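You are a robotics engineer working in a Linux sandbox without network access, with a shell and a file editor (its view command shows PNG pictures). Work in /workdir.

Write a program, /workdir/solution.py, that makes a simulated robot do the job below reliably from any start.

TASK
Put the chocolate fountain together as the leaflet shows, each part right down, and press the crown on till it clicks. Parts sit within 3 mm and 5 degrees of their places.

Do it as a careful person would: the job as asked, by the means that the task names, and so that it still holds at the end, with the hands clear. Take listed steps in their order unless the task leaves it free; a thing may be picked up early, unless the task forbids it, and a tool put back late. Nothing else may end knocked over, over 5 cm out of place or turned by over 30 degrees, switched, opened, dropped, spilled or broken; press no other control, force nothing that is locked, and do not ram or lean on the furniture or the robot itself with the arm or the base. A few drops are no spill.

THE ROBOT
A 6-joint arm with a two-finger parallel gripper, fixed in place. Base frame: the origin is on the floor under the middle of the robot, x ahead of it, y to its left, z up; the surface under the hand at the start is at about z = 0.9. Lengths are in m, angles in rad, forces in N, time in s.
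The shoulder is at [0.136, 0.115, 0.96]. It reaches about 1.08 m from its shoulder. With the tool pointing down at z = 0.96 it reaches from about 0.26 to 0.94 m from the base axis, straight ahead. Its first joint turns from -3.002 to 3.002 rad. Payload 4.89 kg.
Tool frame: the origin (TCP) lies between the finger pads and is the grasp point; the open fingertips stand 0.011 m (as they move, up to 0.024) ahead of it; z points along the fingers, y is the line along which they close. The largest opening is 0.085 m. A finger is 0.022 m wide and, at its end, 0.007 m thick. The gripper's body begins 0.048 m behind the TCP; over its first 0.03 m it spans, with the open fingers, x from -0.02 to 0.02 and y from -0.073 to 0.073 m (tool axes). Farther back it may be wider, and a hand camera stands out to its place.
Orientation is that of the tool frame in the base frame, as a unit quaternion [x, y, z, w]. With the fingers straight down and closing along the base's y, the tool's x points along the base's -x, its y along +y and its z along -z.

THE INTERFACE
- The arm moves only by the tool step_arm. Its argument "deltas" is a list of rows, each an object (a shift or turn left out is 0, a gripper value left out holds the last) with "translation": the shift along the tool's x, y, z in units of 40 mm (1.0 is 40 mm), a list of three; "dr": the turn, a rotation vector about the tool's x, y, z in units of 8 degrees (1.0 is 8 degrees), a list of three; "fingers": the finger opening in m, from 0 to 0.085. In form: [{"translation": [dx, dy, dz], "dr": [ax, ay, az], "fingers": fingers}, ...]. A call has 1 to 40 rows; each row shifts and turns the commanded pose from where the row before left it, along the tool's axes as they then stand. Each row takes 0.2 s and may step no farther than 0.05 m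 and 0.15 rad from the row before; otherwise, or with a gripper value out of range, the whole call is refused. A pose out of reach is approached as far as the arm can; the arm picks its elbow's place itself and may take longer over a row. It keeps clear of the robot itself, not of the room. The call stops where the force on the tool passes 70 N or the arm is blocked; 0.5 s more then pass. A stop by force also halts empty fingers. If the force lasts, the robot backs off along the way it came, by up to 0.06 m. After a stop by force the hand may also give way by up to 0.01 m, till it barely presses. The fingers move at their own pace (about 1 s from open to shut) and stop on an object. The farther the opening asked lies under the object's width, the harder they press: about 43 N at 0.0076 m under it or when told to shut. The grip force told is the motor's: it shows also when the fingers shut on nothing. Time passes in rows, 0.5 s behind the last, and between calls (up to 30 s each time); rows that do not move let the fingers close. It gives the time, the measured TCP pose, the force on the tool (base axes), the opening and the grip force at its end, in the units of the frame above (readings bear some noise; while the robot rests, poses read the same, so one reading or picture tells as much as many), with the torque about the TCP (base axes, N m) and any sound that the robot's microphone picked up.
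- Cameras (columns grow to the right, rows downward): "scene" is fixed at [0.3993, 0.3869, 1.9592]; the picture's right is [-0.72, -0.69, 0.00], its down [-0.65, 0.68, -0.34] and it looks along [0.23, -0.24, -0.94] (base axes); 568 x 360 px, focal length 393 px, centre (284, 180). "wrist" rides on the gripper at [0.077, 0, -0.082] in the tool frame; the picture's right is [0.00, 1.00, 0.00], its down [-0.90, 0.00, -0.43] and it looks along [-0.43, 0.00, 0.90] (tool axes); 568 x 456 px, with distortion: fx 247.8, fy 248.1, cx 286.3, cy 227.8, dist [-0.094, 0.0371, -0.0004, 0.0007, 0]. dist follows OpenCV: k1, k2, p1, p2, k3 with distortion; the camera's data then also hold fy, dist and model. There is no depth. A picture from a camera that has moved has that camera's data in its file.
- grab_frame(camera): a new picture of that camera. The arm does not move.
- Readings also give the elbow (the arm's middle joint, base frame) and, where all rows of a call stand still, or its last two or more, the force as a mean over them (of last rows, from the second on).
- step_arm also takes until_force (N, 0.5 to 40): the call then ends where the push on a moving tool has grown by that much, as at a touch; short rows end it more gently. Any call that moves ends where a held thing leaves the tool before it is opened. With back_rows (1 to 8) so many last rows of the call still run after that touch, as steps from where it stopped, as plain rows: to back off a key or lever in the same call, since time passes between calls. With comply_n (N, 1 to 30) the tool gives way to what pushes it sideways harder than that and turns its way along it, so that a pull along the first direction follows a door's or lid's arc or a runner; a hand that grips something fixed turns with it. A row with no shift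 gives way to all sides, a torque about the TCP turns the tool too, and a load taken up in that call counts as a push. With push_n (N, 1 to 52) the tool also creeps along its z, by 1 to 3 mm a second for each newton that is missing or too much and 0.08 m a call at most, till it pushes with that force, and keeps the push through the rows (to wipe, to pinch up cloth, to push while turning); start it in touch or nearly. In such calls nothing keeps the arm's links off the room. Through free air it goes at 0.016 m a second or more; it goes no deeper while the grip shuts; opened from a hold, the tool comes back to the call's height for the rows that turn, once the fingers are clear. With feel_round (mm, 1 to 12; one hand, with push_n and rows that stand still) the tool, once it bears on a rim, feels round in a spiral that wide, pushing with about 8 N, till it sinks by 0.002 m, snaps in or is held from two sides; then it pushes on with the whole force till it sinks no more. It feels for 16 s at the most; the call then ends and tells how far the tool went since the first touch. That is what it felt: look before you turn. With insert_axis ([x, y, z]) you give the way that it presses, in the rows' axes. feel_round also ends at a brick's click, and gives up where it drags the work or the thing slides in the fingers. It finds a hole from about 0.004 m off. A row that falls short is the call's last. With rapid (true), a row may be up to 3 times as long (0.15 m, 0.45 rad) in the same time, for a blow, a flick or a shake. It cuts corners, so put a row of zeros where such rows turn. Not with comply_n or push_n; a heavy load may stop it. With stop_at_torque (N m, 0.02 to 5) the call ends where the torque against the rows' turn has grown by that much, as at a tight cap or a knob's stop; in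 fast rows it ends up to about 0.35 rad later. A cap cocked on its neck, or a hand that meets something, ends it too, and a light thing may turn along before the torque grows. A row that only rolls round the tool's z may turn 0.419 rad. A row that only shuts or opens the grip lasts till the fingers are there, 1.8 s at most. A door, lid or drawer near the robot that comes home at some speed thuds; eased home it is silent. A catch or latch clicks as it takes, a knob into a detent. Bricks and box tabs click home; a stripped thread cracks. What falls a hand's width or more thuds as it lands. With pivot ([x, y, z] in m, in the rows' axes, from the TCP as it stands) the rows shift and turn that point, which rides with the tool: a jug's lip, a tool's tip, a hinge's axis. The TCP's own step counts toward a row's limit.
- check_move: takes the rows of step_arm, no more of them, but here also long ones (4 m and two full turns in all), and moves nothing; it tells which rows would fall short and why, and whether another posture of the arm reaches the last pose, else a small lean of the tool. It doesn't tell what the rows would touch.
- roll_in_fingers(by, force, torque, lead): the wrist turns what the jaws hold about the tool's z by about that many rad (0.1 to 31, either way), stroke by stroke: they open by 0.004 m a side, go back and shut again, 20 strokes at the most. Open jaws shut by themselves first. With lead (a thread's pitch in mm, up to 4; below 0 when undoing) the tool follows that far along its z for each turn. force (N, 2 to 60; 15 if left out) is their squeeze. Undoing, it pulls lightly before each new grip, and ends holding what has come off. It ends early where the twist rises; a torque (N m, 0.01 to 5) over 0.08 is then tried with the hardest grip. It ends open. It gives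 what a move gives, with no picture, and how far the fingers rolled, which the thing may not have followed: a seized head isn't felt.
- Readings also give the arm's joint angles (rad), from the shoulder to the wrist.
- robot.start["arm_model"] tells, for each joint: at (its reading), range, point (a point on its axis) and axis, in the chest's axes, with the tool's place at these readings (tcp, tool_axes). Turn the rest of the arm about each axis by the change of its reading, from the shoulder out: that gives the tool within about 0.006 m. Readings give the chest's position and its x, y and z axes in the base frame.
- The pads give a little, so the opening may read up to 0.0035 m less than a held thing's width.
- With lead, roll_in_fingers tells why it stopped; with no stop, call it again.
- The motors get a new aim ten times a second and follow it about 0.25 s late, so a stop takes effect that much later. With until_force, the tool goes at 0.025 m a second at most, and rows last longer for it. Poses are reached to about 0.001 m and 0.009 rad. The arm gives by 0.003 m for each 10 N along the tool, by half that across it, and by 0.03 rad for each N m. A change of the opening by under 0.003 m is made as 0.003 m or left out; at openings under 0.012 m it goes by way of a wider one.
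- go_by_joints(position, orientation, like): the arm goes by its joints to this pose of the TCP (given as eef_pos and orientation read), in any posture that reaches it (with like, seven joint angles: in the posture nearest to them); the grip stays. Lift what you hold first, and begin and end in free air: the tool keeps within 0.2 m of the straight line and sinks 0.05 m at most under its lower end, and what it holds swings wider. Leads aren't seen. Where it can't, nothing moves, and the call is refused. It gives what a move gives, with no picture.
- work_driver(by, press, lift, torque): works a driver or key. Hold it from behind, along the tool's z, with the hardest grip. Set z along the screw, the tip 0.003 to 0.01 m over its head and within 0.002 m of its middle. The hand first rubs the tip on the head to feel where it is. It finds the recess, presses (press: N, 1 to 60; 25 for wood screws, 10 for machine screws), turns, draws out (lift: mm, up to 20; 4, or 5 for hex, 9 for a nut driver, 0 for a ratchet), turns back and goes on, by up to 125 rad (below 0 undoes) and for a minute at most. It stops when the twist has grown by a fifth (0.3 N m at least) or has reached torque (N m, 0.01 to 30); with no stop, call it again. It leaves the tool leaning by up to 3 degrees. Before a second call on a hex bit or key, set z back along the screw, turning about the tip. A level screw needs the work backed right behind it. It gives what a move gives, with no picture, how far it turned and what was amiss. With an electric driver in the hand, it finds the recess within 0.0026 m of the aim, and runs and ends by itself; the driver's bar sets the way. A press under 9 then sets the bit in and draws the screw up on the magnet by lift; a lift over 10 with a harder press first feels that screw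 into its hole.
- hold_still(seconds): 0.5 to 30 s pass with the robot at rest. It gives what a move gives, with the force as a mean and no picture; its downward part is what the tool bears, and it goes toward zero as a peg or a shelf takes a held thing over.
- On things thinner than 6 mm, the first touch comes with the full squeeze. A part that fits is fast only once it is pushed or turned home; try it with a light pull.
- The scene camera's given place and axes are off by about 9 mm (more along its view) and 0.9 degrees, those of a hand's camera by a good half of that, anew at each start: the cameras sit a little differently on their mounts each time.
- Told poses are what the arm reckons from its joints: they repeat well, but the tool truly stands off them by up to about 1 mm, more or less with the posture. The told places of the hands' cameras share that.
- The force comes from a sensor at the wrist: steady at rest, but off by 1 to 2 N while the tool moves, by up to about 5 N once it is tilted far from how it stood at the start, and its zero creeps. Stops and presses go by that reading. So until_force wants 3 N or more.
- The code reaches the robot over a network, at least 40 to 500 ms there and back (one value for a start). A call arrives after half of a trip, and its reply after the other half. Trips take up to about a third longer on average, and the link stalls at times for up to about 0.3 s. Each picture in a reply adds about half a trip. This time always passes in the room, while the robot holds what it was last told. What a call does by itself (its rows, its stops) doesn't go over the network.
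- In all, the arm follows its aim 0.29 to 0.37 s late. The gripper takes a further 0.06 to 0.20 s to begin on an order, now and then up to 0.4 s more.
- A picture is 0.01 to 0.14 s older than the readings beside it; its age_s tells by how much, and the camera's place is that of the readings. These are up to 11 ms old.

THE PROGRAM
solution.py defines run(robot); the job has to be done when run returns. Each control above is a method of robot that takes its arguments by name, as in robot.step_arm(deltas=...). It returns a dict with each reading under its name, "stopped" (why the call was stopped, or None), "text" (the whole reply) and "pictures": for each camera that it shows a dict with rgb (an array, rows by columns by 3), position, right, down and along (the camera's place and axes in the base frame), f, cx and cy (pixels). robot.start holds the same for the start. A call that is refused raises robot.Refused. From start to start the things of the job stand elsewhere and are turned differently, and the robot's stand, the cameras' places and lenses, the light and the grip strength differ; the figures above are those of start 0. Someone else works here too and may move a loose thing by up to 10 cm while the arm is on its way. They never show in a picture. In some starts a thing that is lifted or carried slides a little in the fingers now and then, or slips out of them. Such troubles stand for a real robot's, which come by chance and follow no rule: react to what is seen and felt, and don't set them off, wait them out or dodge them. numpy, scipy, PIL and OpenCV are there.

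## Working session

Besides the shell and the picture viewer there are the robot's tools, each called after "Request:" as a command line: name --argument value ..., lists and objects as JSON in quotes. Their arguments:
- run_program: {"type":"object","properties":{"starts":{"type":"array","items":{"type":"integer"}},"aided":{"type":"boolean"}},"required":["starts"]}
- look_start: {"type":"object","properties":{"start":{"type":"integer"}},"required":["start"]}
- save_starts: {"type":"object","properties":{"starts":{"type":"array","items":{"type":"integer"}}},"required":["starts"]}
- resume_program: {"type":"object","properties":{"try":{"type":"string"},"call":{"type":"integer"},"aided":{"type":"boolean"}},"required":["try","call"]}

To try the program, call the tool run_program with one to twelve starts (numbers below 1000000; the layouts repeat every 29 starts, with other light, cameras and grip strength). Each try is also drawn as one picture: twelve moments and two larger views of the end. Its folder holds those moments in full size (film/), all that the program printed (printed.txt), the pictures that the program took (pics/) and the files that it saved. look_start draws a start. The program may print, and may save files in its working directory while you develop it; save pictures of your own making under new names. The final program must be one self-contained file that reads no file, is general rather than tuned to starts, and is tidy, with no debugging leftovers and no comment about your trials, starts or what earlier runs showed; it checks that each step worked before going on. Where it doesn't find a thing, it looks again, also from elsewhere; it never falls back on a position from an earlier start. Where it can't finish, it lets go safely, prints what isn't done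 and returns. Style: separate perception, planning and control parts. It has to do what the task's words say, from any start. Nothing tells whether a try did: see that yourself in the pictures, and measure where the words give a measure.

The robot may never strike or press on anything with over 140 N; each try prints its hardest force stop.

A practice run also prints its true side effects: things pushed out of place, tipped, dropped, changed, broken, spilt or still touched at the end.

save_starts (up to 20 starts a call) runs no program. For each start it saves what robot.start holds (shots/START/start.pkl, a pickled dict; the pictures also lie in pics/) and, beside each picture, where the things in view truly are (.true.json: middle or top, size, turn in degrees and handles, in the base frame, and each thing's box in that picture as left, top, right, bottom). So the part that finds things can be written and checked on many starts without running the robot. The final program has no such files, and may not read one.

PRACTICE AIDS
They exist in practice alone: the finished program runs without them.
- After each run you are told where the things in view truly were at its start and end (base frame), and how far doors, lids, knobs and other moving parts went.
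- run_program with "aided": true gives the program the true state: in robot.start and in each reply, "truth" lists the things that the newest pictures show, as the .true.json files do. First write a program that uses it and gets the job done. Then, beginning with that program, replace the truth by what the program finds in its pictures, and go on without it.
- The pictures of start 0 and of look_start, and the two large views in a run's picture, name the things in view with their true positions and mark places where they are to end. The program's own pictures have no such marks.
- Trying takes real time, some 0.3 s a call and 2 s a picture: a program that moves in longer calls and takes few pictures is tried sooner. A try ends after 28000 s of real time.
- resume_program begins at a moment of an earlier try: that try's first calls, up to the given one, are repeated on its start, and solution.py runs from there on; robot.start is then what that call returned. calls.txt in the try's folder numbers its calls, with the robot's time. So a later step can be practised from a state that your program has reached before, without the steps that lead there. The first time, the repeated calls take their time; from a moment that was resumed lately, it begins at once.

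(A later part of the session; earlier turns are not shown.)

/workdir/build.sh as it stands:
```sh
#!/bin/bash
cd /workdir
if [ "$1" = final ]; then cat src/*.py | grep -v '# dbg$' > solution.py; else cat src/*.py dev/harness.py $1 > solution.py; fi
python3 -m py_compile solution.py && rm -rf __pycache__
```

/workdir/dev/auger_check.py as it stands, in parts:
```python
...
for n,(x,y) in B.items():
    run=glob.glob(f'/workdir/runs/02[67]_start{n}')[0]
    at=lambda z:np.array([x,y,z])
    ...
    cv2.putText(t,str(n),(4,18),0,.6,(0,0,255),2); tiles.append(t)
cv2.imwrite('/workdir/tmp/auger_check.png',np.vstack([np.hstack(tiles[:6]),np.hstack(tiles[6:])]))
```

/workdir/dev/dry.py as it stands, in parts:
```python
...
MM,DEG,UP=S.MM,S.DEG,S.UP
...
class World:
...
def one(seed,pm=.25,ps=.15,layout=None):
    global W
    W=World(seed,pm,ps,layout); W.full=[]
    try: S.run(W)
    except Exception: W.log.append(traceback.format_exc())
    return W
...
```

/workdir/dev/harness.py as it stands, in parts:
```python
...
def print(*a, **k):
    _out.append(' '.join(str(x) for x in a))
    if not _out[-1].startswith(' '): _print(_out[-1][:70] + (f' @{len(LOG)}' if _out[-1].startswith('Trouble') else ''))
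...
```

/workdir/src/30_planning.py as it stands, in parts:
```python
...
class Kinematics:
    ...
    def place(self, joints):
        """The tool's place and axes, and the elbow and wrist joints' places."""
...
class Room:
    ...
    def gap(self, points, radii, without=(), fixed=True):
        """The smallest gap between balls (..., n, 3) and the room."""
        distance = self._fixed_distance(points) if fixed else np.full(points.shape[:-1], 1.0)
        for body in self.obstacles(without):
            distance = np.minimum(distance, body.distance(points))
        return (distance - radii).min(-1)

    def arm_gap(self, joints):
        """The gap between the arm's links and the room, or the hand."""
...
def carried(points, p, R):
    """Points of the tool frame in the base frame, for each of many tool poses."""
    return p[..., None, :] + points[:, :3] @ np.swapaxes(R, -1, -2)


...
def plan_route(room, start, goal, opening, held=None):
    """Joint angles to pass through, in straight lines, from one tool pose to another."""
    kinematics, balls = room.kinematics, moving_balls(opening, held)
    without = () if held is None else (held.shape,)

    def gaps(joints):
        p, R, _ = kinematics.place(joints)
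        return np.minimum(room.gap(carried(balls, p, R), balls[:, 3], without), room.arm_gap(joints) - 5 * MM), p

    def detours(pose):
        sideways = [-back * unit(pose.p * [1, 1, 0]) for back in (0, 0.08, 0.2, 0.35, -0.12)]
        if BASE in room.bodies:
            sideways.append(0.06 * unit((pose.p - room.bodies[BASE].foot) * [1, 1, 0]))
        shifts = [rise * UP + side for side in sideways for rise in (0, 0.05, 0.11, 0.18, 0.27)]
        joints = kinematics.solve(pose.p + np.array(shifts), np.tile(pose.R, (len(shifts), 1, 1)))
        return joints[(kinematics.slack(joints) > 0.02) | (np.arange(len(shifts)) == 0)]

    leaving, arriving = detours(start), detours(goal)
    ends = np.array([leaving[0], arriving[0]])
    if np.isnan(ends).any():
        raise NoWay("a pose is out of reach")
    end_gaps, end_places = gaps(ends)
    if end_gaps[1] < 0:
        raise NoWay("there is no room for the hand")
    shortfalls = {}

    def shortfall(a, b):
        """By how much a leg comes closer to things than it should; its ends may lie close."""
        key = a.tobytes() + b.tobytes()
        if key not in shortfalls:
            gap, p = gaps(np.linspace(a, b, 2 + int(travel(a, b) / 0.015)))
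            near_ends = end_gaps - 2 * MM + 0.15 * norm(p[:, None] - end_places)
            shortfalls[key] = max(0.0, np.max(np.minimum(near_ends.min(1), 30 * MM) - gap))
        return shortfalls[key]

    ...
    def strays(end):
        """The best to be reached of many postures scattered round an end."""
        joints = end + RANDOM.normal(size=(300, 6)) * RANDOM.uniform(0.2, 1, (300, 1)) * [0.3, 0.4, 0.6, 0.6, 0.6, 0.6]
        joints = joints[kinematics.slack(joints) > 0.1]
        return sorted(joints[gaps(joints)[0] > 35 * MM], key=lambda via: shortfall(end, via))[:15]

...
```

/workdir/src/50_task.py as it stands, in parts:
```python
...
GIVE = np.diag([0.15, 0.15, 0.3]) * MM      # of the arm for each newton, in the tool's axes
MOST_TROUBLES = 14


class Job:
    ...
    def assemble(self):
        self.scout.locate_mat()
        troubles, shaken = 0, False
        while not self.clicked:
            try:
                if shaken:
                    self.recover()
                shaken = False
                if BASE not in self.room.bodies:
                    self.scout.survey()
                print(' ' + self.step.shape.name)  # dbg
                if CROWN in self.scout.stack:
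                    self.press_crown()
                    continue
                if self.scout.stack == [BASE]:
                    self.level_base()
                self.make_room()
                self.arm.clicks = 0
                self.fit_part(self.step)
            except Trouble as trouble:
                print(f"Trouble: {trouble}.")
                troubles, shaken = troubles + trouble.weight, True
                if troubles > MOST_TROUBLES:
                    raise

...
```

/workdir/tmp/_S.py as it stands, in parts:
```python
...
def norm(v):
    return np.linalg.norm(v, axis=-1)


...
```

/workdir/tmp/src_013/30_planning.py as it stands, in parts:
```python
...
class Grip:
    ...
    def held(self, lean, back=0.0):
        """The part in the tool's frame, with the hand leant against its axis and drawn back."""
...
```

```bash
cd /workdir/dev && cat > dry3.py <<'E'
from dry import *
import dry
np.set_printoptions(precision=2,suppress=True,linewidth=200)
_c=World.check
def check(s,poses):
    n=len(s.hits); _c(s,poses)
    if len(s.hits)>n:
        print('HIT',s.hits[n:],poses[0].p,poses[-1].p,[f.name for f in traceback.extract_stack()][-8:-2]); print('\n'.join(s.full[-8:])); print({k.name:b.middle for k,b in s.truth.items()})
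World.check=check
one(int(sys.argv[1]))
E
python3 dry3.py 606
cd /workdir; sed -i 's/^B={.*/B={219:(.764,.118),221:(.665,.231),222:(.805,.211),225:(.690,.316),227:(.610,.249),228:(.772,.258),/; s/^   118:(.712.*/   229:(.589,.141),231:(.720,.170),234:(.713,.182),240:(.758,.276),241:(.669,.086)}/; s/02\[67\]_start/031_start/; s/^cv2.imwrite/tiles+=[0*tiles[0]]*(12-len(tiles))\ncv2.imwrite/' dev/auger_check.py; python3 dev/auger_check.py
```

```text
HIT ['hand-10(small tier)@169', 'pads-5(small tier)@169'] [0.69 0.26 1.03] [ 0.57 -0.08  1.28] ['inspect', 'search', 'tour', 'look_at', 'travel', 'follow']
  flipped 0.8 0.1
  refit small tier 0.8 [0. 0. 0.] 180.0 
  grip lean -125 z [ 0.78 -0.32 -0.54] False
  flipped 0.8 0.1
  refit small tier 0.8 [0. 0. 0.] 180.0 
  at grip [0. 0. 0.] [0. 0. 0.]
  closed 3.5 [0. 0. 0.]
  park [0.66 0.35 0.95] tilt 40 z [-0.5   0.86 -0.12]
{'base': array([0.59, 0.14, 0.96]), 'crown': array([0.57, 0.5 , 0.92]), 'basin': array([0.59, 0.14, 1.  ]), 'auger': array([0.59, 0.14, 1.07]), 'lower tower': array([0.59, 0.14, 1.03]), 'large tier': array([0.59, 0.14, 1.03]), 'upper tower': array([0.59, 0.14, 1.11]), 'medium tier': array([0.59, 0.14, 1.07]), 'small tier': array([0.61, 0.35, 0.92])}
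219 2 stack 0.85 auger 0.54 middle off mm [-0.1 -0.  -0.7] tilt 0.2
221 2 stack 0.85 auger 0.49 middle off mm [ 0.4  0.6 -0.6] tilt 0.2
222 2 stack 0.8 auger 0.45 middle off mm [-0.4  0.3 -0.3] tilt 0.3
225 2 stack 0.83 auger 0.45 middle off mm [-0.2  0.2 -0.7] tilt 0.2
227 2 stack 0.87 auger 0.49 middle off mm [-0.4  0.  -1.1] tilt 0.3
228 2 stack 0.77 auger 0.55 middle off mm [-0.7  1.2  2.2] tilt 0.6
229 2 stack 0.83 auger 0.58 middle off mm [ 0.2 -0.3 -0.1] tilt 0.2
231 2 stack 0.86 auger 0.45 middle off mm [-0.   0.8  0.1] tilt 0.3
234 2 stack 0.77 auger 0.53 middle off mm [ 0.1 -0.   0.5] tilt 0.1
240 2 stack 0.82 auger 0.5 middle off mm [ 0.4  0.  -0.9] tilt 0.0
241 2 stack 0.82 auger 0.49 middle off mm [-0.1 -0.1 -0.4] tilt 0.2
```

```bash
cd /workdir && python3 - <<'E'
p='src/30_planning.py'
s=open(p).read()
s=s.replace('''    without = () if held is None else (held.shape,)

    def gaps(joints):
        p, R, _ = kinematics.place(joints)
        return np.minimum(room.gap(carried(balls, p, R), balls[:, 3], without), room.arm_gap(joints) - 5 * MM), p
''','''    without = () if held is None else (held.shape,)
    rooms = [room, replace(room, unsure=False)] if room.unsure else [room]

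    def gaps(joints):
        """To whatever may be there, and to what is known to be there; also the tool's places."""
        p, R, _ = kinematics.place(joints)
        points = carried(balls, p, R)
        return np.stack([np.minimum(one.gap(points, balls[:, 3], without), one.arm_gap(joints) - 5 * MM)
                         for one in rooms], -1), p
''')
s=s.replace("    if end_gaps[1] < 0:\n","    if end_gaps[1, 0] < 0:\n")
s=s.replace("0.15 * norm(p[:, None] - end_places)\n","0.15 * norm(p[:, None] - end_places)[..., None]\n")
s=s.replace("joints[gaps(joints)[0] > 35 * MM]","joints[gaps(joints)[0][:, 0] > 35 * MM]")
open(p,'w').write(s)
p='src/50_task.py'
s=open(p).read()
s=s.replace('''        troubles, shaken = 0, False
        while not self.clicked:
            try:
''','''        troubles, shaken, reached = 0, False, 0
        while not self.clicked:
            if len(self.scout.stack) > reached:
                troubles, reached = 0, len(self.scout.stack)
            try:
''')
s=s.replace("MOST_TROUBLES = 14\n","MOST_TROUBLES = 14      # with any one step\n")
open(p,'w').write(s)
E
./build.sh; cd dev;  python3 dry3.py 606;  (timeout 540 python3 dry.py 600 650 > ../tmp/d1.txt &  timeout 540 python3 dry.py 650 700 > ../tmp/d2.txt; wait); cat ../tmp/d1.txt ../tmp/d2.txt | cut -c1-200 | grep -v "\[\] \[\]$"; cat ../tmp/d1.txt ../tmp/d2.txt | grep -c " OK "
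```

```text
642 OK  750 34s slips 12  [] ['pads-5(medium tier)@274', 'reach@471']
100
```

```bash
cd /workdir/dev; python3 dry3.py 642 | cut -c1-420
```

```text
HIT ['pads-5(medium tier)@274'] [0.72 0.24 1.16] [0.72 0.24 1.21] ['assemble', 'recover', 'free_hand', 'rise', 'line', 'follow']
  flipped 0.8 0.1
  refit medium tier 0.8 [0. 0. 0.] 0.0 
  grip lean -50 z [-0.38  0.66 -0.64] False
  flipped 0.8 0.1
  refit medium tier 0.8 [0. 0. 0.] 0.0 
  at grip [-0. -0.  0.] [0. 0. 0.]
  closed 43.5 [0. 0. 0.]
Trouble: the held thing left the tool.
{'base': array([0.71, 0.25, 0.96]), 'crown': array([0.9 , 0.31, 0.92]), 'basin': array([0.71, 0.25, 1.  ]), 'auger': array([0.71, 0.25, 1.07]), 'lower tower': array([0.71, 0.25, 1.03]), 'large tier': array([0.71, 0.25, 1.03]), 'upper tower': array([0.71, 0.25, 1.11]), 'small tier': array([0.8 , 0.18, 0.92]), 'medium tier': array([0.61, 0.18, 0.92])}
HIT ['reach@471'] [0.72 0.24 1.07] [0.72 0.24 1.24] ['assemble', 'make_room', 'lift', 'move', 'line', 'follow']
aside: lower tower
  flipped 0.8 0.1
  refit lower tower 0.8 [0. 0. 0.] 0.0 
  grip lean -50 z [-0.38  0.66 -0.64] False
  flipped 0.8 0.1
  refit lower tower 0.8 [0. 0. 0.] 0.0 
  at grip [0. 0. 0.] [0. 0. 0.]
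  closed 44.5 [0. 0. 0.]
{'base': array([0.71, 0.25, 0.96]), 'basin': array([0.71, 0.25, 1.  ]), 'auger': array([0.71, 0.25, 1.07]), 'crown': array([0.81, 0.24, 0.93]), 'small tier': array([0.7 , 0.02, 0.92]), 'medium tier': array([0.67, 0.5 , 0.92]), 'upper tower': array([ 0.67, -0.07,  0.96]), 'large tier': array([ 0.85, -0.07,  0.93])}
```

```bash
cd /workdir && cp -r src tmp/src_040 && ./build.sh final && cp solution.py tmp/solution_040.py && md5sum solution.py && wc -l solution.py && grep -n -i "debug\|truth\|dbg\|open(" solution.py; awk 'length>120{print FILENAME": "FNR": "length}' solution.py
```

```text
80d6bf684ffebcc48c796031140d12db  solution.py
2045 solution.py
```

Request:
run_program --starts '[242,243,244,245,246,247,249,252,253,255,259,266]' --aided false

```text
start 242: the program ran to its end; ended at 467 s after 256 calls; force stops 0; side effects: none; picture: runs/040_start242/film.png
truly, at the start (base frame, m): fountain base middle [0.73, 0.16, 0.958], turned 167.0 degrees; fountain basin middle [0.86, 0.44, 0.925], turned -90.0 degrees; auger middle [0.885, 0.02, 0.984], turned -90.0 degrees; lower tower middle [0.889, 0.267, 0.953], turned 109.0 degrees; upper tower middle [0.727, 0.393, 0.957], turned 16.0 degrees; large tier middle [0.83, -0.101, 0.925], turned -33.0 degrees; medium tier middle [0.648, -0.101, 0.923], turned -2.0 degrees; small tier middle [0.715, 0.31, 0.922], turned -90.0 degrees; fountain crown middle [0.728, 0.515, 0.919], turned 175.0 degrees; blue draining board middle [0.815, 0.17, 0.912], turned -90.0 degrees
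truly, at the end (base frame, m): fountain base middle [0.73, 0.16, 0.958], turned 167.0 degrees; fountain basin middle [0.73, 0.16, 0.995], turned -90.0 degrees; upper tower middle [0.731, 0.159, 1.106], turned 1.0 degrees; large tier middle [0.731, 0.159, 1.031], turned -18.0 degrees; medium tier middle [0.731, 0.16, 1.076], turned -18.0 degrees; small tier middle [0.731, 0.159, 1.117], turned -105.0 degrees; fountain crown middle [0.731, 0.159, 1.156], turned 144.0 degrees; blue draining board middle [0.815, 0.17, 0.912], turned -90.0 degrees
truly, parts that move: salad spinner lid turns from 0 (shut) to 100 (open) degrees: -0 at the start, -0 to -0 on the way, -0 at the end; spinner basket turns from 0 (shut) to 360 (open) degrees: 0 at the start, 0 to 0 on the way, 0 at the end; salad spinner crank turns from 0 (shut) to 360 (open) degrees: 0 at the start, 0 to 0 on the way, 0 at the end
The fountain is put together and its crown has clicked.

start 243: the program ran to its end; ended at 499 s after 259 calls; force stops 0; side effects: none; picture: runs/040_start243/film.png
truly, at the start (base frame, m): fountain base middle [0.834, 0.234, 0.958], turned -73.0 degrees; fountain basin middle [0.86, 0.54, 0.925], turned -90.0 degrees; auger middle [0.885, 0.12, 0.984], turned -90.0 degrees; lower tower middle [0.687, 0.127, 0.953], turned -180.0 degrees; upper tower middle [0.705, 0.51, 0.957], turned -90.0 degrees; large tier middle [0.799, -0.102, 0.925], turned -4.0 degrees; medium tier middle [0.649, 0.004, 0.923], turned 165.0 degrees; small tier middle [0.695, 0.412, 0.922], turned 26.0 degrees; fountain crown middle [0.68, 0.615, 0.919], turned -54.0 degrees
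truly, at the end (base frame, m): fountain base middle [0.834, 0.234, 0.958], turned -73.0 degrees; fountain basin middle [0.834, 0.234, 0.995], turned -105.0 degrees; lower tower middle [0.834, 0.234, 1.026], turned 165.0 degrees; upper tower middle [0.834, 0.234, 1.106], turned -120.0 degrees; large tier middle [0.835, 0.234, 1.031], turned 25.0 degrees; medium tier middle [0.834, 0.233, 1.076], turned 120.0 degrees; small tier middle [0.835, 0.234, 1.117], turned -4.0 degrees; fountain crown middle [0.834, 0.234, 1.156], turned -85.0 degrees
truly, parts that move: salad spinner lid turns from 0 (shut) to 100 (open) degrees: -0 at the start, -0 to -0 on the way, -0 at the end; spinner basket turns from 0 (shut) to 360 (open) degrees: 0 at the start, 0 to 0 on the way, 0 at the end; salad spinner crank turns from 0 (shut) to 360 (open) degrees: 0 at the start, 0 to 0 on the way, 0 at the end
The fountain is put together and its crown has clicked.

start 244: the program ran to its end; ended at 507 s after 274 calls; force stops 0; side effects: none; picture: runs/040_start244/film.png
truly, at the start (base frame, m): fountain base middle [0.604, 0.156, 0.955], turned -80.0 degrees; fountain basin middle [0.81, 0.44, 0.925], turned -90.0 degrees; auger middle [0.835, 0.02, 0.984], turned -90.0 degrees; lower tower middle [0.623, -0.003, 0.953], turned -39.0 degrees; upper tower middle [0.611, 0.41, 0.957], turned 104.0 degrees; large tier middle [0.835, -0.115, 0.925], turned -90.0 degrees; medium tier middle [0.643, -0.164, 0.924], turned -90.0 degrees; small tier middle [0.871, 0.139, 0.922], turned -71.0 degrees; fountain crown middle [0.675, 0.497, 0.919], turned 114.0 degrees
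truly, at the end (base frame, m): fountain base middle [0.669, 0.155, 0.958], turned -80.0 degrees; fountain basin middle [0.668, 0.155, 0.995], turned -105.0 degrees; upper tower middle [0.668, 0.155, 1.106], turned 89.0 degrees; large tier middle [0.668, 0.154, 1.031], turned -82.0 degrees; medium tier middle [0.669, 0.155, 1.076], turned -121.0 degrees; small tier middle [0.668, 0.155, 1.117], turned -70.0 degrees; fountain crown middle [0.668, 0.155, 1.156], turned 83.0 degrees
truly, parts that move: salad spinner lid turns from 0 (shut) to 100 (open) degrees: -0 at the start, -0 to -0 on the way, -0 at the end; spinner basket turns from 0 (shut) to 360 (open) degrees: 0 at the start, 0 to 0 on the way, 0 at the end; salad spinner crank turns from 0 (shut) to 360 (open) degrees: 0 at the start, 0 to 0 on the way, 0 at the end
The fountain is put together and its crown has clicked.

start 245: the program ran to its end; ended at 689 s after 341 calls; force stops 0; side effects: none; picture: runs/040_start245/film.png
truly, at the start (base frame, m): fountain base middle [0.698, 0.114, 0.958], turned 168.0 degrees; fountain basin middle [0.865, 0.484, 0.925], turned -90.0 degrees; auger middle [0.86, 0.01, 0.984], turned -90.0 degrees; lower tower middle [0.869, 0.086, 0.953], turned 35.0 degrees; upper tower middle [0.73, 0.28, 0.957], turned 156.0 degrees; large tier middle [0.864, -0.135, 0.925], turned 11.0 degrees; medium tier middle [0.691, -0.209, 0.924], turned 158.0 degrees; small tier middle [0.904, 0.274, 0.922], turned 106.0 degrees; fountain crown middle [0.687, 0.562, 0.916], turned 133.0 degrees; blue draining board middle [0.789, 0.16, 0.912], turned -90.0 degrees
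truly, at the end (base frame, m): fountain base middle [0.698, 0.114, 0.958], turned 168.0 degrees; fountain basin middle [0.698, 0.114, 0.995], turned -105.0 degrees; auger middle [0.697, 0.114, 1.066], turned -90.0 degrees; upper tower middle [0.697, 0.113, 1.106], turned 141.0 degrees; large tier middle [0.697, 0.114, 1.031], turned 29.0 degrees; medium tier middle [0.697, 0.113, 1.076], turned -172.0 degrees; small tier middle [0.697, 0.113, 1.117], turned 106.0 degrees; fountain crown middle [0.697, 0.113, 1.156], turned 90.0 degrees; blue draining board middle [0.789, 0.16, 0.912], turned -90.0 degrees
truly, parts that move: salad spinner lid turns from 0 (shut) to 100 (open) degrees: -0 at the start, -0 to -0 on the way, -0 at the end; spinner basket turns from 0 (shut) to 360 (open) degrees: 0 at the start, 0 to 0 on the way, 0 at the end; salad spinner crank turns from 0 (shut) to 360 (open) degrees: 0 at the start, 0 to 0 on the way, 0 at the end
Trouble: stopped in row 5: the held thing left the tool; the commanded pose is now the measured one.
Trouble: stopped in row 5: the held thing left the tool; the commanded pose is now the measured one.
Trouble: stopped in row 1: the held thing left the tool; the commanded pose is now the measured one.
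The fountain is put together and its crown has clicked.

start 246: the program ran to its end; ended at 689 s after 347 calls; force stops 0; side effects: none; picture: runs/040_start246/film.png
truly, at the start (base frame, m): fountain base middle [0.719, 0.058, 0.958], turned -108.0 degrees; fountain basin middle [0.86, 0.39, 0.925], turned -90.0 degrees; auger middle [0.885, -0.03, 0.984], turned -90.0 degrees; lower tower middle [0.893, 0.108, 0.953], turned -171.0 degrees; upper tower middle [0.663, 0.376, 0.957], turned -80.0 degrees; large tier middle [0.874, -0.195, 0.925], turned 78.0 degrees; medium tier middle [0.676, -0.146, 0.924], turned 157.0 degrees; small tier middle [0.675, 0.293, 0.922], turned -176.0 degrees; fountain crown middle [0.705, 0.45, 0.919], turned 90.0 degrees; blue draining board middle [0.815, 0.12, 0.912], turned -90.0 degrees
truly, at the end (base frame, m): fountain base middle [0.719, 0.058, 0.958], turned -108.0 degrees; fountain basin middle [0.718, 0.058, 0.995], turned -105.0 degrees; upper tower middle [0.718, 0.058, 1.106], turned -125.0 degrees; large tier middle [0.718, 0.058, 1.031], turned 97.0 degrees; medium tier middle [0.718, 0.058, 1.076], turned 172.0 degrees; small tier middle [0.717, 0.058, 1.117], turned 169.0 degrees; fountain crown middle [0.718, 0.058, 1.156], turned 59.0 degrees; blue draining board middle [0.815, 0.12, 0.912], turned -90.0 degrees
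truly, parts that move: salad spinner lid turns from 0 (shut) to 100 (open) degrees: -0 at the start, -0 to -0 on the way, -0 at the end; spinner basket turns from 0 (shut) to 360 (open) degrees: 0 at the start, 0 to 0 on the way, 0 at the end; salad spinner crank turns from 0 (shut) to 360 (open) degrees: 0 at the start, 0 to 0 on the way, 0 at the end
Trouble: stopped in row 5: the held thing left the tool; the commanded pose is now the measured one.
Trouble: stopped in row 4: the held thing left the tool; the commanded pose is now the measured one.
The fountain is put together and its crown has clicked.

start 247: the program ran to its end; ended at 690 s after 313 calls; force stops 0; side effects: none; picture: runs/040_start247/film.png
truly, at the start (base frame, m): fountain base middle [0.643, 0.155, 0.958], turned -170.0 degrees; fountain basin middle [0.773, 0.435, 0.925], turned -177.0 degrees; auger middle [0.785, 0.02, 0.984], turned -90.0 degrees; lower tower middle [0.673, 0.013, 0.953], turned -26.0 degrees; upper tower middle [0.715, 0.292, 0.957], turned -136.0 degrees; large tier middle [0.779, -0.149, 0.925], turned 113.0 degrees; medium tier middle [0.56, -0.18, 0.922], turned 27.0 degrees; small tier middle [0.615, 0.31, 0.922], turned -90.0 degrees; fountain crown middle [0.548, 0.499, 0.917], turned -62.0 degrees
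truly, at the end (base frame, m): fountain base middle [0.643, 0.155, 0.958], turned -170.0 degrees; fountain basin middle [0.643, 0.155, 0.995], turned 168.0 degrees; auger middle [0.643, 0.155, 1.066], turned -74.0 degrees; upper tower middle [0.643, 0.155, 1.106], turned -151.0 degrees; large tier middle [0.644, 0.154, 1.031], turned 143.0 degrees; medium tier middle [0.643, 0.154, 1.076], turned -13.0 degrees; small tier middle [0.643, 0.154, 1.117], turned -105.0 degrees; fountain crown middle [0.643, 0.155, 1.156], turned 135.0 degrees
truly, parts that move: salad spinner lid turns from 0 (shut) to 100 (open) degrees: -0 at the start, -0 to -0 on the way, -0 at the end; spinner basket turns from 0 (shut) to 360 (open) degrees: 0 at the start, 0 to 0 on the way, 0 at the end; salad spinner crank turns from 0 (shut) to 360 (open) degrees: 0 at the start, 0 to 0 on the way, 0 at the end
Trouble: stopped in row 12: the held thing left the tool; the commanded pose is now the measured one.
The fountain is put together and its crown has clicked.

start 249: the program ran to its end; ended at 520 s after 272 calls; force stops 0; side effects: none; picture: runs/040_start249/film.png
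truly, at the start (base frame, m): fountain base middle [0.761, 0.218, 0.958], turned 92.0 degrees; fountain basin middle [0.855, 0.422, 0.925], turned 9.0 degrees; auger middle [0.88, -0.024, 0.984], turned -90.0 degrees; lower tower middle [0.895, 0.059, 0.953], turned 29.0 degrees; upper tower middle [0.677, 0.364, 0.957], turned -15.0 degrees; large tier middle [0.868, -0.188, 0.925], turned 150.0 degrees; medium tier middle [0.71, -0.212, 0.924], turned 85.0 degrees; small tier middle [0.896, 0.231, 0.922], turned -95.0 degrees; fountain crown middle [0.693, 0.477, 0.919], turned -104.0 degrees
truly, at the end (base frame, m): fountain base middle [0.761, 0.218, 0.958], turned 92.0 degrees; fountain basin middle [0.761, 0.219, 0.995], turned 10.0 degrees; upper tower middle [0.762, 0.219, 1.106], turned -15.0 degrees; large tier middle [0.762, 0.219, 1.031], turned 180.0 degrees; medium tier middle [0.762, 0.219, 1.076], turned 113.0 degrees; small tier middle [0.762, 0.219, 1.117], turned -107.0 degrees; fountain crown middle [0.762, 0.219, 1.156], turned -118.0 degrees
truly, parts that move: salad spinner lid turns from 0 (shut) to 100 (open) degrees: -0 at the start, -0 to -0 on the way, -0 at the end; spinner basket turns from 0 (shut) to 360 (open) degrees: 0 at the start, 0 to 0 on the way, 0 at the end; salad spinner crank turns from 0 (shut) to 360 (open) degrees: 0 at the start, 0 to 0 on the way, 0 at the end
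The fountain is put together and its crown has clicked.

start 252: the program ran to its end; ended at 666 s after 290 calls; force stops 0; side effects: none; picture: runs/040_start252/film.png
truly, at the start (base frame, m): fountain base middle [0.765, 0.258, 0.958], turned -58.0 degrees; fountain basin middle [0.761, 0.587, 0.925], turned 16.0 degrees; auger middle [0.785, 0.07, 0.984], turned -90.0 degrees; lower tower middle [0.671, 0.015, 0.953], turned -65.0 degrees; upper tower middle [0.587, 0.239, 0.957], turned -4.0 degrees; large tier middle [0.785, -0.065, 0.925], turned -90.0 degrees; medium tier middle [0.603, -0.111, 0.924], turned -41.0 degrees; small tier middle [0.591, 0.34, 0.922], turned 19.0 degrees; fountain crown middle [0.571, 0.436, 0.919], turned -11.0 degrees
truly, at the end (base frame, m): fountain base middle [0.765, 0.258, 0.958], turned -58.0 degrees; fountain basin middle [0.765, 0.258, 0.995], turned 1.0 degrees; lower tower middle [0.765, 0.257, 1.026], turned -65.0 degrees; upper tower middle [0.765, 0.257, 1.106], turned -34.0 degrees; large tier middle [0.765, 0.258, 1.031], turned -75.0 degrees; medium tier middle [0.766, 0.257, 1.076], turned -101.0 degrees; small tier middle [0.766, 0.257, 1.117], turned 18.0 degrees; fountain crown middle [0.765, 0.257, 1.156], turned 48.0 degrees
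truly, parts that move: salad spinner lid turns from 0 (shut) to 100 (open) degrees: -0 at the start, -0 to -0 on the way, -0 at the end; salad spinner crank turns from 0 (shut) to 360 (open) degrees: 0 at the start, 0 to 0 on the way, 0 at the end; spinner basket turns from 0 (shut) to 360 (open) degrees: 0 at the start, 0 to 0 on the way, 0 at the end
Trouble: the small tier has been moved.
The fountain is put together and its crown has clicked.

start 253: the program ran to its end; ended at 1162 s after 491 calls; force stops 0; side effects: none; picture: runs/040_start253/film.png
truly, at the start (base frame, m): fountain base middle [0.726, 0.23, 0.958], turned 130.0 degrees; fountain basin middle [0.703, 0.53, 0.925], turned 109.0 degrees; auger middle [0.735, 0.02, 0.984], turned -90.0 degrees; lower tower middle [0.53, 0.238, 0.953], turned -65.0 degrees; upper tower middle [0.414, 0.361, 0.92], turned -100.0 degrees; large tier middle [0.735, -0.115, 0.925], turned -90.0 degrees; medium tier middle [0.549, -0.128, 0.924], turned 140.0 degrees; small tier middle [0.536, 0.123, 0.922], turned -18.0 degrees; fountain crown middle [0.516, 0.557, 0.917], turned 72.0 degrees
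truly, at the end (base frame, m): fountain base middle [0.726, 0.23, 0.958], turned 130.0 degrees; fountain basin middle [0.726, 0.23, 0.995], turned 92.0 degrees; upper tower middle [0.725, 0.23, 1.106], turned 163.0 degrees; large tier middle [0.725, 0.23, 1.031], turned -67.0 degrees; medium tier middle [0.725, 0.23, 1.076], turned 112.0 degrees; small tier middle [0.726, 0.229, 1.117], turned -79.0 degrees; fountain crown middle [0.725, 0.23, 1.156], turned 2.0 degrees
truly, parts that move: salad spinner lid turns from 0 (shut) to 100 (open) degrees: -0 at the start, -0 to -0 on the way, -0 at the end; spinner basket turns from 0 (shut) to 360 (open) degrees: 0 at the start, 0 to 0 on the way, 0 at the end; salad spinner crank turns from 0 (shut) to 360 (open) degrees: 0 at the start, 0 to 0 on the way, 0 at the end; citrus press ram slides from 0 (shut) to 45 (open) mm: 0 at the start, 0 to 0 on the way, 0 at the end
Trouble: the upper tower is not to be found.
Trouble: the stack does not show where it was.
Trouble: stopped in row 5: the held thing left the tool; the commanded pose is now the measured one.
The fountain is put together and its crown has clicked.

start 255: the program ran to its end; ended at 553 s after 281 calls; force stops 0; side effects: none; picture: runs/040_start255/film.png
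truly, at the start (base frame, m): fountain base middle [0.77, 0.22, 0.958], turned -90.0 degrees; fountain basin middle [0.871, 0.522, 0.925], turned -76.0 degrees; auger middle [0.885, 0.07, 0.984], turned -90.0 degrees; lower tower middle [0.607, 0.186, 0.925], turned 92.0 degrees; upper tower middle [0.82, 0.334, 0.957], turned 113.0 degrees; large tier middle [0.885, -0.065, 0.925], turned -90.0 degrees; medium tier middle [0.678, 0.02, 0.924], turned 43.0 degrees; small tier middle [0.671, 0.429, 0.922], turned 66.0 degrees; fountain crown middle [0.672, 0.576, 0.919], turned 91.0 degrees
truly, at the end (base frame, m): fountain base middle [0.77, 0.22, 0.958], turned -90.0 degrees; fountain basin middle [0.77, 0.219, 0.995], turned -106.0 degrees; upper tower middle [0.771, 0.219, 1.106], turned 97.0 degrees; large tier middle [0.771, 0.219, 1.031], turned -76.0 degrees; medium tier middle [0.771, 0.219, 1.076], turned 43.0 degrees; small tier middle [0.771, 0.219, 1.117], turned 49.0 degrees; fountain crown middle [0.771, 0.219, 1.156], turned 62.0 degrees
truly, parts that move: salad spinner lid turns from 0 (shut) to 100 (open) degrees: -0 at the start, -0 to -0 on the way, -0 at the end; spinner basket turns from 0 (shut) to 360 (open) degrees: 0 at the start, 0 to 0 on the way, 0 at the end; salad spinner crank turns from 0 (shut) to 360 (open) degrees: 0 at the start, 0 to 0 on the way, 0 at the end
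Trouble: the large tier has been moved.
The fountain is put together and its crown has clicked.

start 259: the program ran to its end; ended at 698 s after 339 calls; force stops 0; side effects: none; picture: runs/040_start259/film.png
truly, at the start (base frame, m): fountain base middle [0.849, 0.216, 0.958], turned 150.0 degrees; fountain basin middle [0.866, 0.501, 0.925], turned 170.0 degrees; auger middle [0.885, 0.02, 0.984], turned -90.0 degrees; lower tower middle [0.724, -0.047, 0.953], turned -73.0 degrees; upper tower middle [0.705, 0.41, 0.957], turned -90.0 degrees; large tier middle [0.878, -0.177, 0.925], turned -78.0 degrees; medium tier middle [0.693, -0.197, 0.923], turned -136.0 degrees; small tier middle [0.676, 0.319, 0.922], turned 55.0 degrees; fountain crown middle [0.654, 0.555, 0.916], turned -104.0 degrees
truly, at the end (base frame, m): fountain base middle [0.849, 0.216, 0.958], turned 150.0 degrees; fountain basin middle [0.848, 0.216, 0.995], turned 169.0 degrees; upper tower middle [0.848, 0.217, 1.106], turned -135.0 degrees; large tier middle [0.849, 0.217, 1.031], turned -48.0 degrees; medium tier middle [0.849, 0.216, 1.076], turned -105.0 degrees; small tier middle [0.849, 0.216, 1.117], turned 29.0 degrees; fountain crown middle [0.848, 0.217, 1.156], turned -174.0 degrees
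truly, parts that move: salad spinner lid turns from 0 (shut) to 100 (open) degrees: -0 at the start, -0 to -0 on the way, -0 at the end; spinner basket turns from 0 (shut) to 360 (open) degrees: 0 at the start, 0 to 0 on the way, 0 at the end; salad spinner crank turns from 0 (shut) to 360 (open) degrees: 0 at the start, 0 to 0 on the way, 0 at the end
Trouble: the basin has been moved.
Trouble: stopped in row 5: the held thing left the tool; the commanded pose is now the measured one.
Trouble: stopped in row 5: the held thing left the tool; the commanded pose is now the measured one.
The fountain is put together and its crown has clicked.

start 266: the program ran to its end; ended at 635 s after 298 calls; force stops 0; side effects: none; picture: runs/040_start266/film.png
truly, at the start (base frame, m): fountain base middle [0.609, 0.281, 0.955], turned 176.0 degrees; fountain basin middle [0.81, 0.54, 0.925], turned -90.0 degrees; auger middle [0.835, 0.12, 0.984], turned -90.0 degrees; lower tower middle [0.898, 0.225, 0.953], turned 87.0 degrees; upper tower middle [0.813, 0.307, 0.957], turned 67.0 degrees; large tier middle [0.827, 0.006, 0.925], turned 83.0 degrees; medium tier middle [0.593, -0.039, 0.923], turned 12.0 degrees; small tier middle [0.624, 0.114, 0.922], turned 100.0 degrees; fountain crown middle [0.663, 0.643, 0.919], turned 107.0 degrees
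truly, at the end (base frame, m): fountain base middle [0.665, 0.281, 0.958], turned 176.0 degrees; fountain basin middle [0.665, 0.281, 0.995], turned -97.0 degrees; upper tower middle [0.666, 0.281, 1.106], turned 62.0 degrees; large tier middle [0.666, 0.281, 1.031], turned 112.0 degrees; medium tier middle [0.666, 0.281, 1.076], turned -7.0 degrees; small tier middle [0.666, 0.28, 1.117], turned 85.0 degrees; fountain crown middle [0.666, 0.281, 1.156], turned 91.0 degrees
truly, parts that move: salad spinner lid turns from 0 (shut) to 100 (open) degrees: -0 at the start, -0 to -0 on the way, -0 at the end; salad spinner crank turns from 0 (shut) to 360 (open) degrees: 0 at the start, 0 to 0 on the way, 0 at the end; spinner basket turns from 0 (shut) to 360 (open) degrees: 0 at the start, 0 to 0 on the way, 0 at the end
Trouble: the basin has been moved.
The fountain is put together and its crown has clicked.
```

```bash
cd /workdir; sed -i 's/^B={.*/B={242:(.730,.160),243:(.834,.234),244:(.669,.155),245:(.698,.114),246:(.719,.058),247:(.643,.155),/; s/^   229:(.589.*/   249:(.761,.218),252:(.765,.258),253:(.726,.230),255:(.770,.220),259:(.849,.216),266:(.665,.281)}/; s/031_start/040_start/' dev/auger_check.py; python3 dev/auger_check.py; python3 - <<'E'
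import glob,cv2,numpy as np
T=[]
for r in sorted(glob.glob('/workdir/runs/040_start*')):
    f=sorted(glob.glob(r+'/pics/*wrist.png'))[-1]
    im=cv2.resize(cv2.imread(f)[::-1,::-1][60:,84:484].copy(),(300,297),interpolation=cv2.INTER_AREA)
    s=cv2.resize(cv2.imread(sorted(glob.glob(r+'/film/*.png'))[-1]),(300,190),interpolation=cv2.INTER_AREA)
    T.append(cv2.putText(np.vstack([im,s]),r[-3:],(4,20),0,.7,(0,255,255),2))
cv2.imwrite('/workdir/tmp/m.png',np.vstack([np.hstack(T[:6]),np.hstack(T[6:])]))
E
```

```text
242 2 stack 0.8 auger 0.44 middle off mm [ 0.2 -1.1 -0.4] tilt 0.6
243 2 stack 0.78 auger 0.51 middle off mm [-0.6  0.2 -0.5] tilt 0.3
244 2 stack 0.84 auger 0.49 middle off mm [-1.3 -0.3 -0.4] tilt 0.7
245 2 stack 0.86 auger 0.48 middle off mm [-0.7 -0.7 -0.2] tilt 0.5
246 2 stack 0.81 auger 0.45 middle off mm [-0.6  0.  -0.6] tilt 0.3
247 2 stack 0.81 auger 0.33 middle off mm [0.5 0.9 0.1] tilt 0.3
249 2 stack 0.81 auger 0.34 middle off mm [ 0.  -0.1 -0.5] tilt 0.0
252 2 stack 0.82 auger 0.51 middle off mm [-0.1 -0.3 -0.6] tilt 0.2
253 2 stack 0.83 auger 0.53 middle off mm [ 0.5 -0.2 -0.8] tilt 0.2
255 2 stack 0.85 auger 0.5 middle off mm [-0.1  0.5  0.8] tilt 0.2
259 2 stack 0.81 auger 0.47 middle off mm [-0.6  1.1  0.2] tilt 0.5
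266 2 stack 0.74 auger 0.29 middle off mm [ 0.5 -0.8  9.6] tilt 0.5
```

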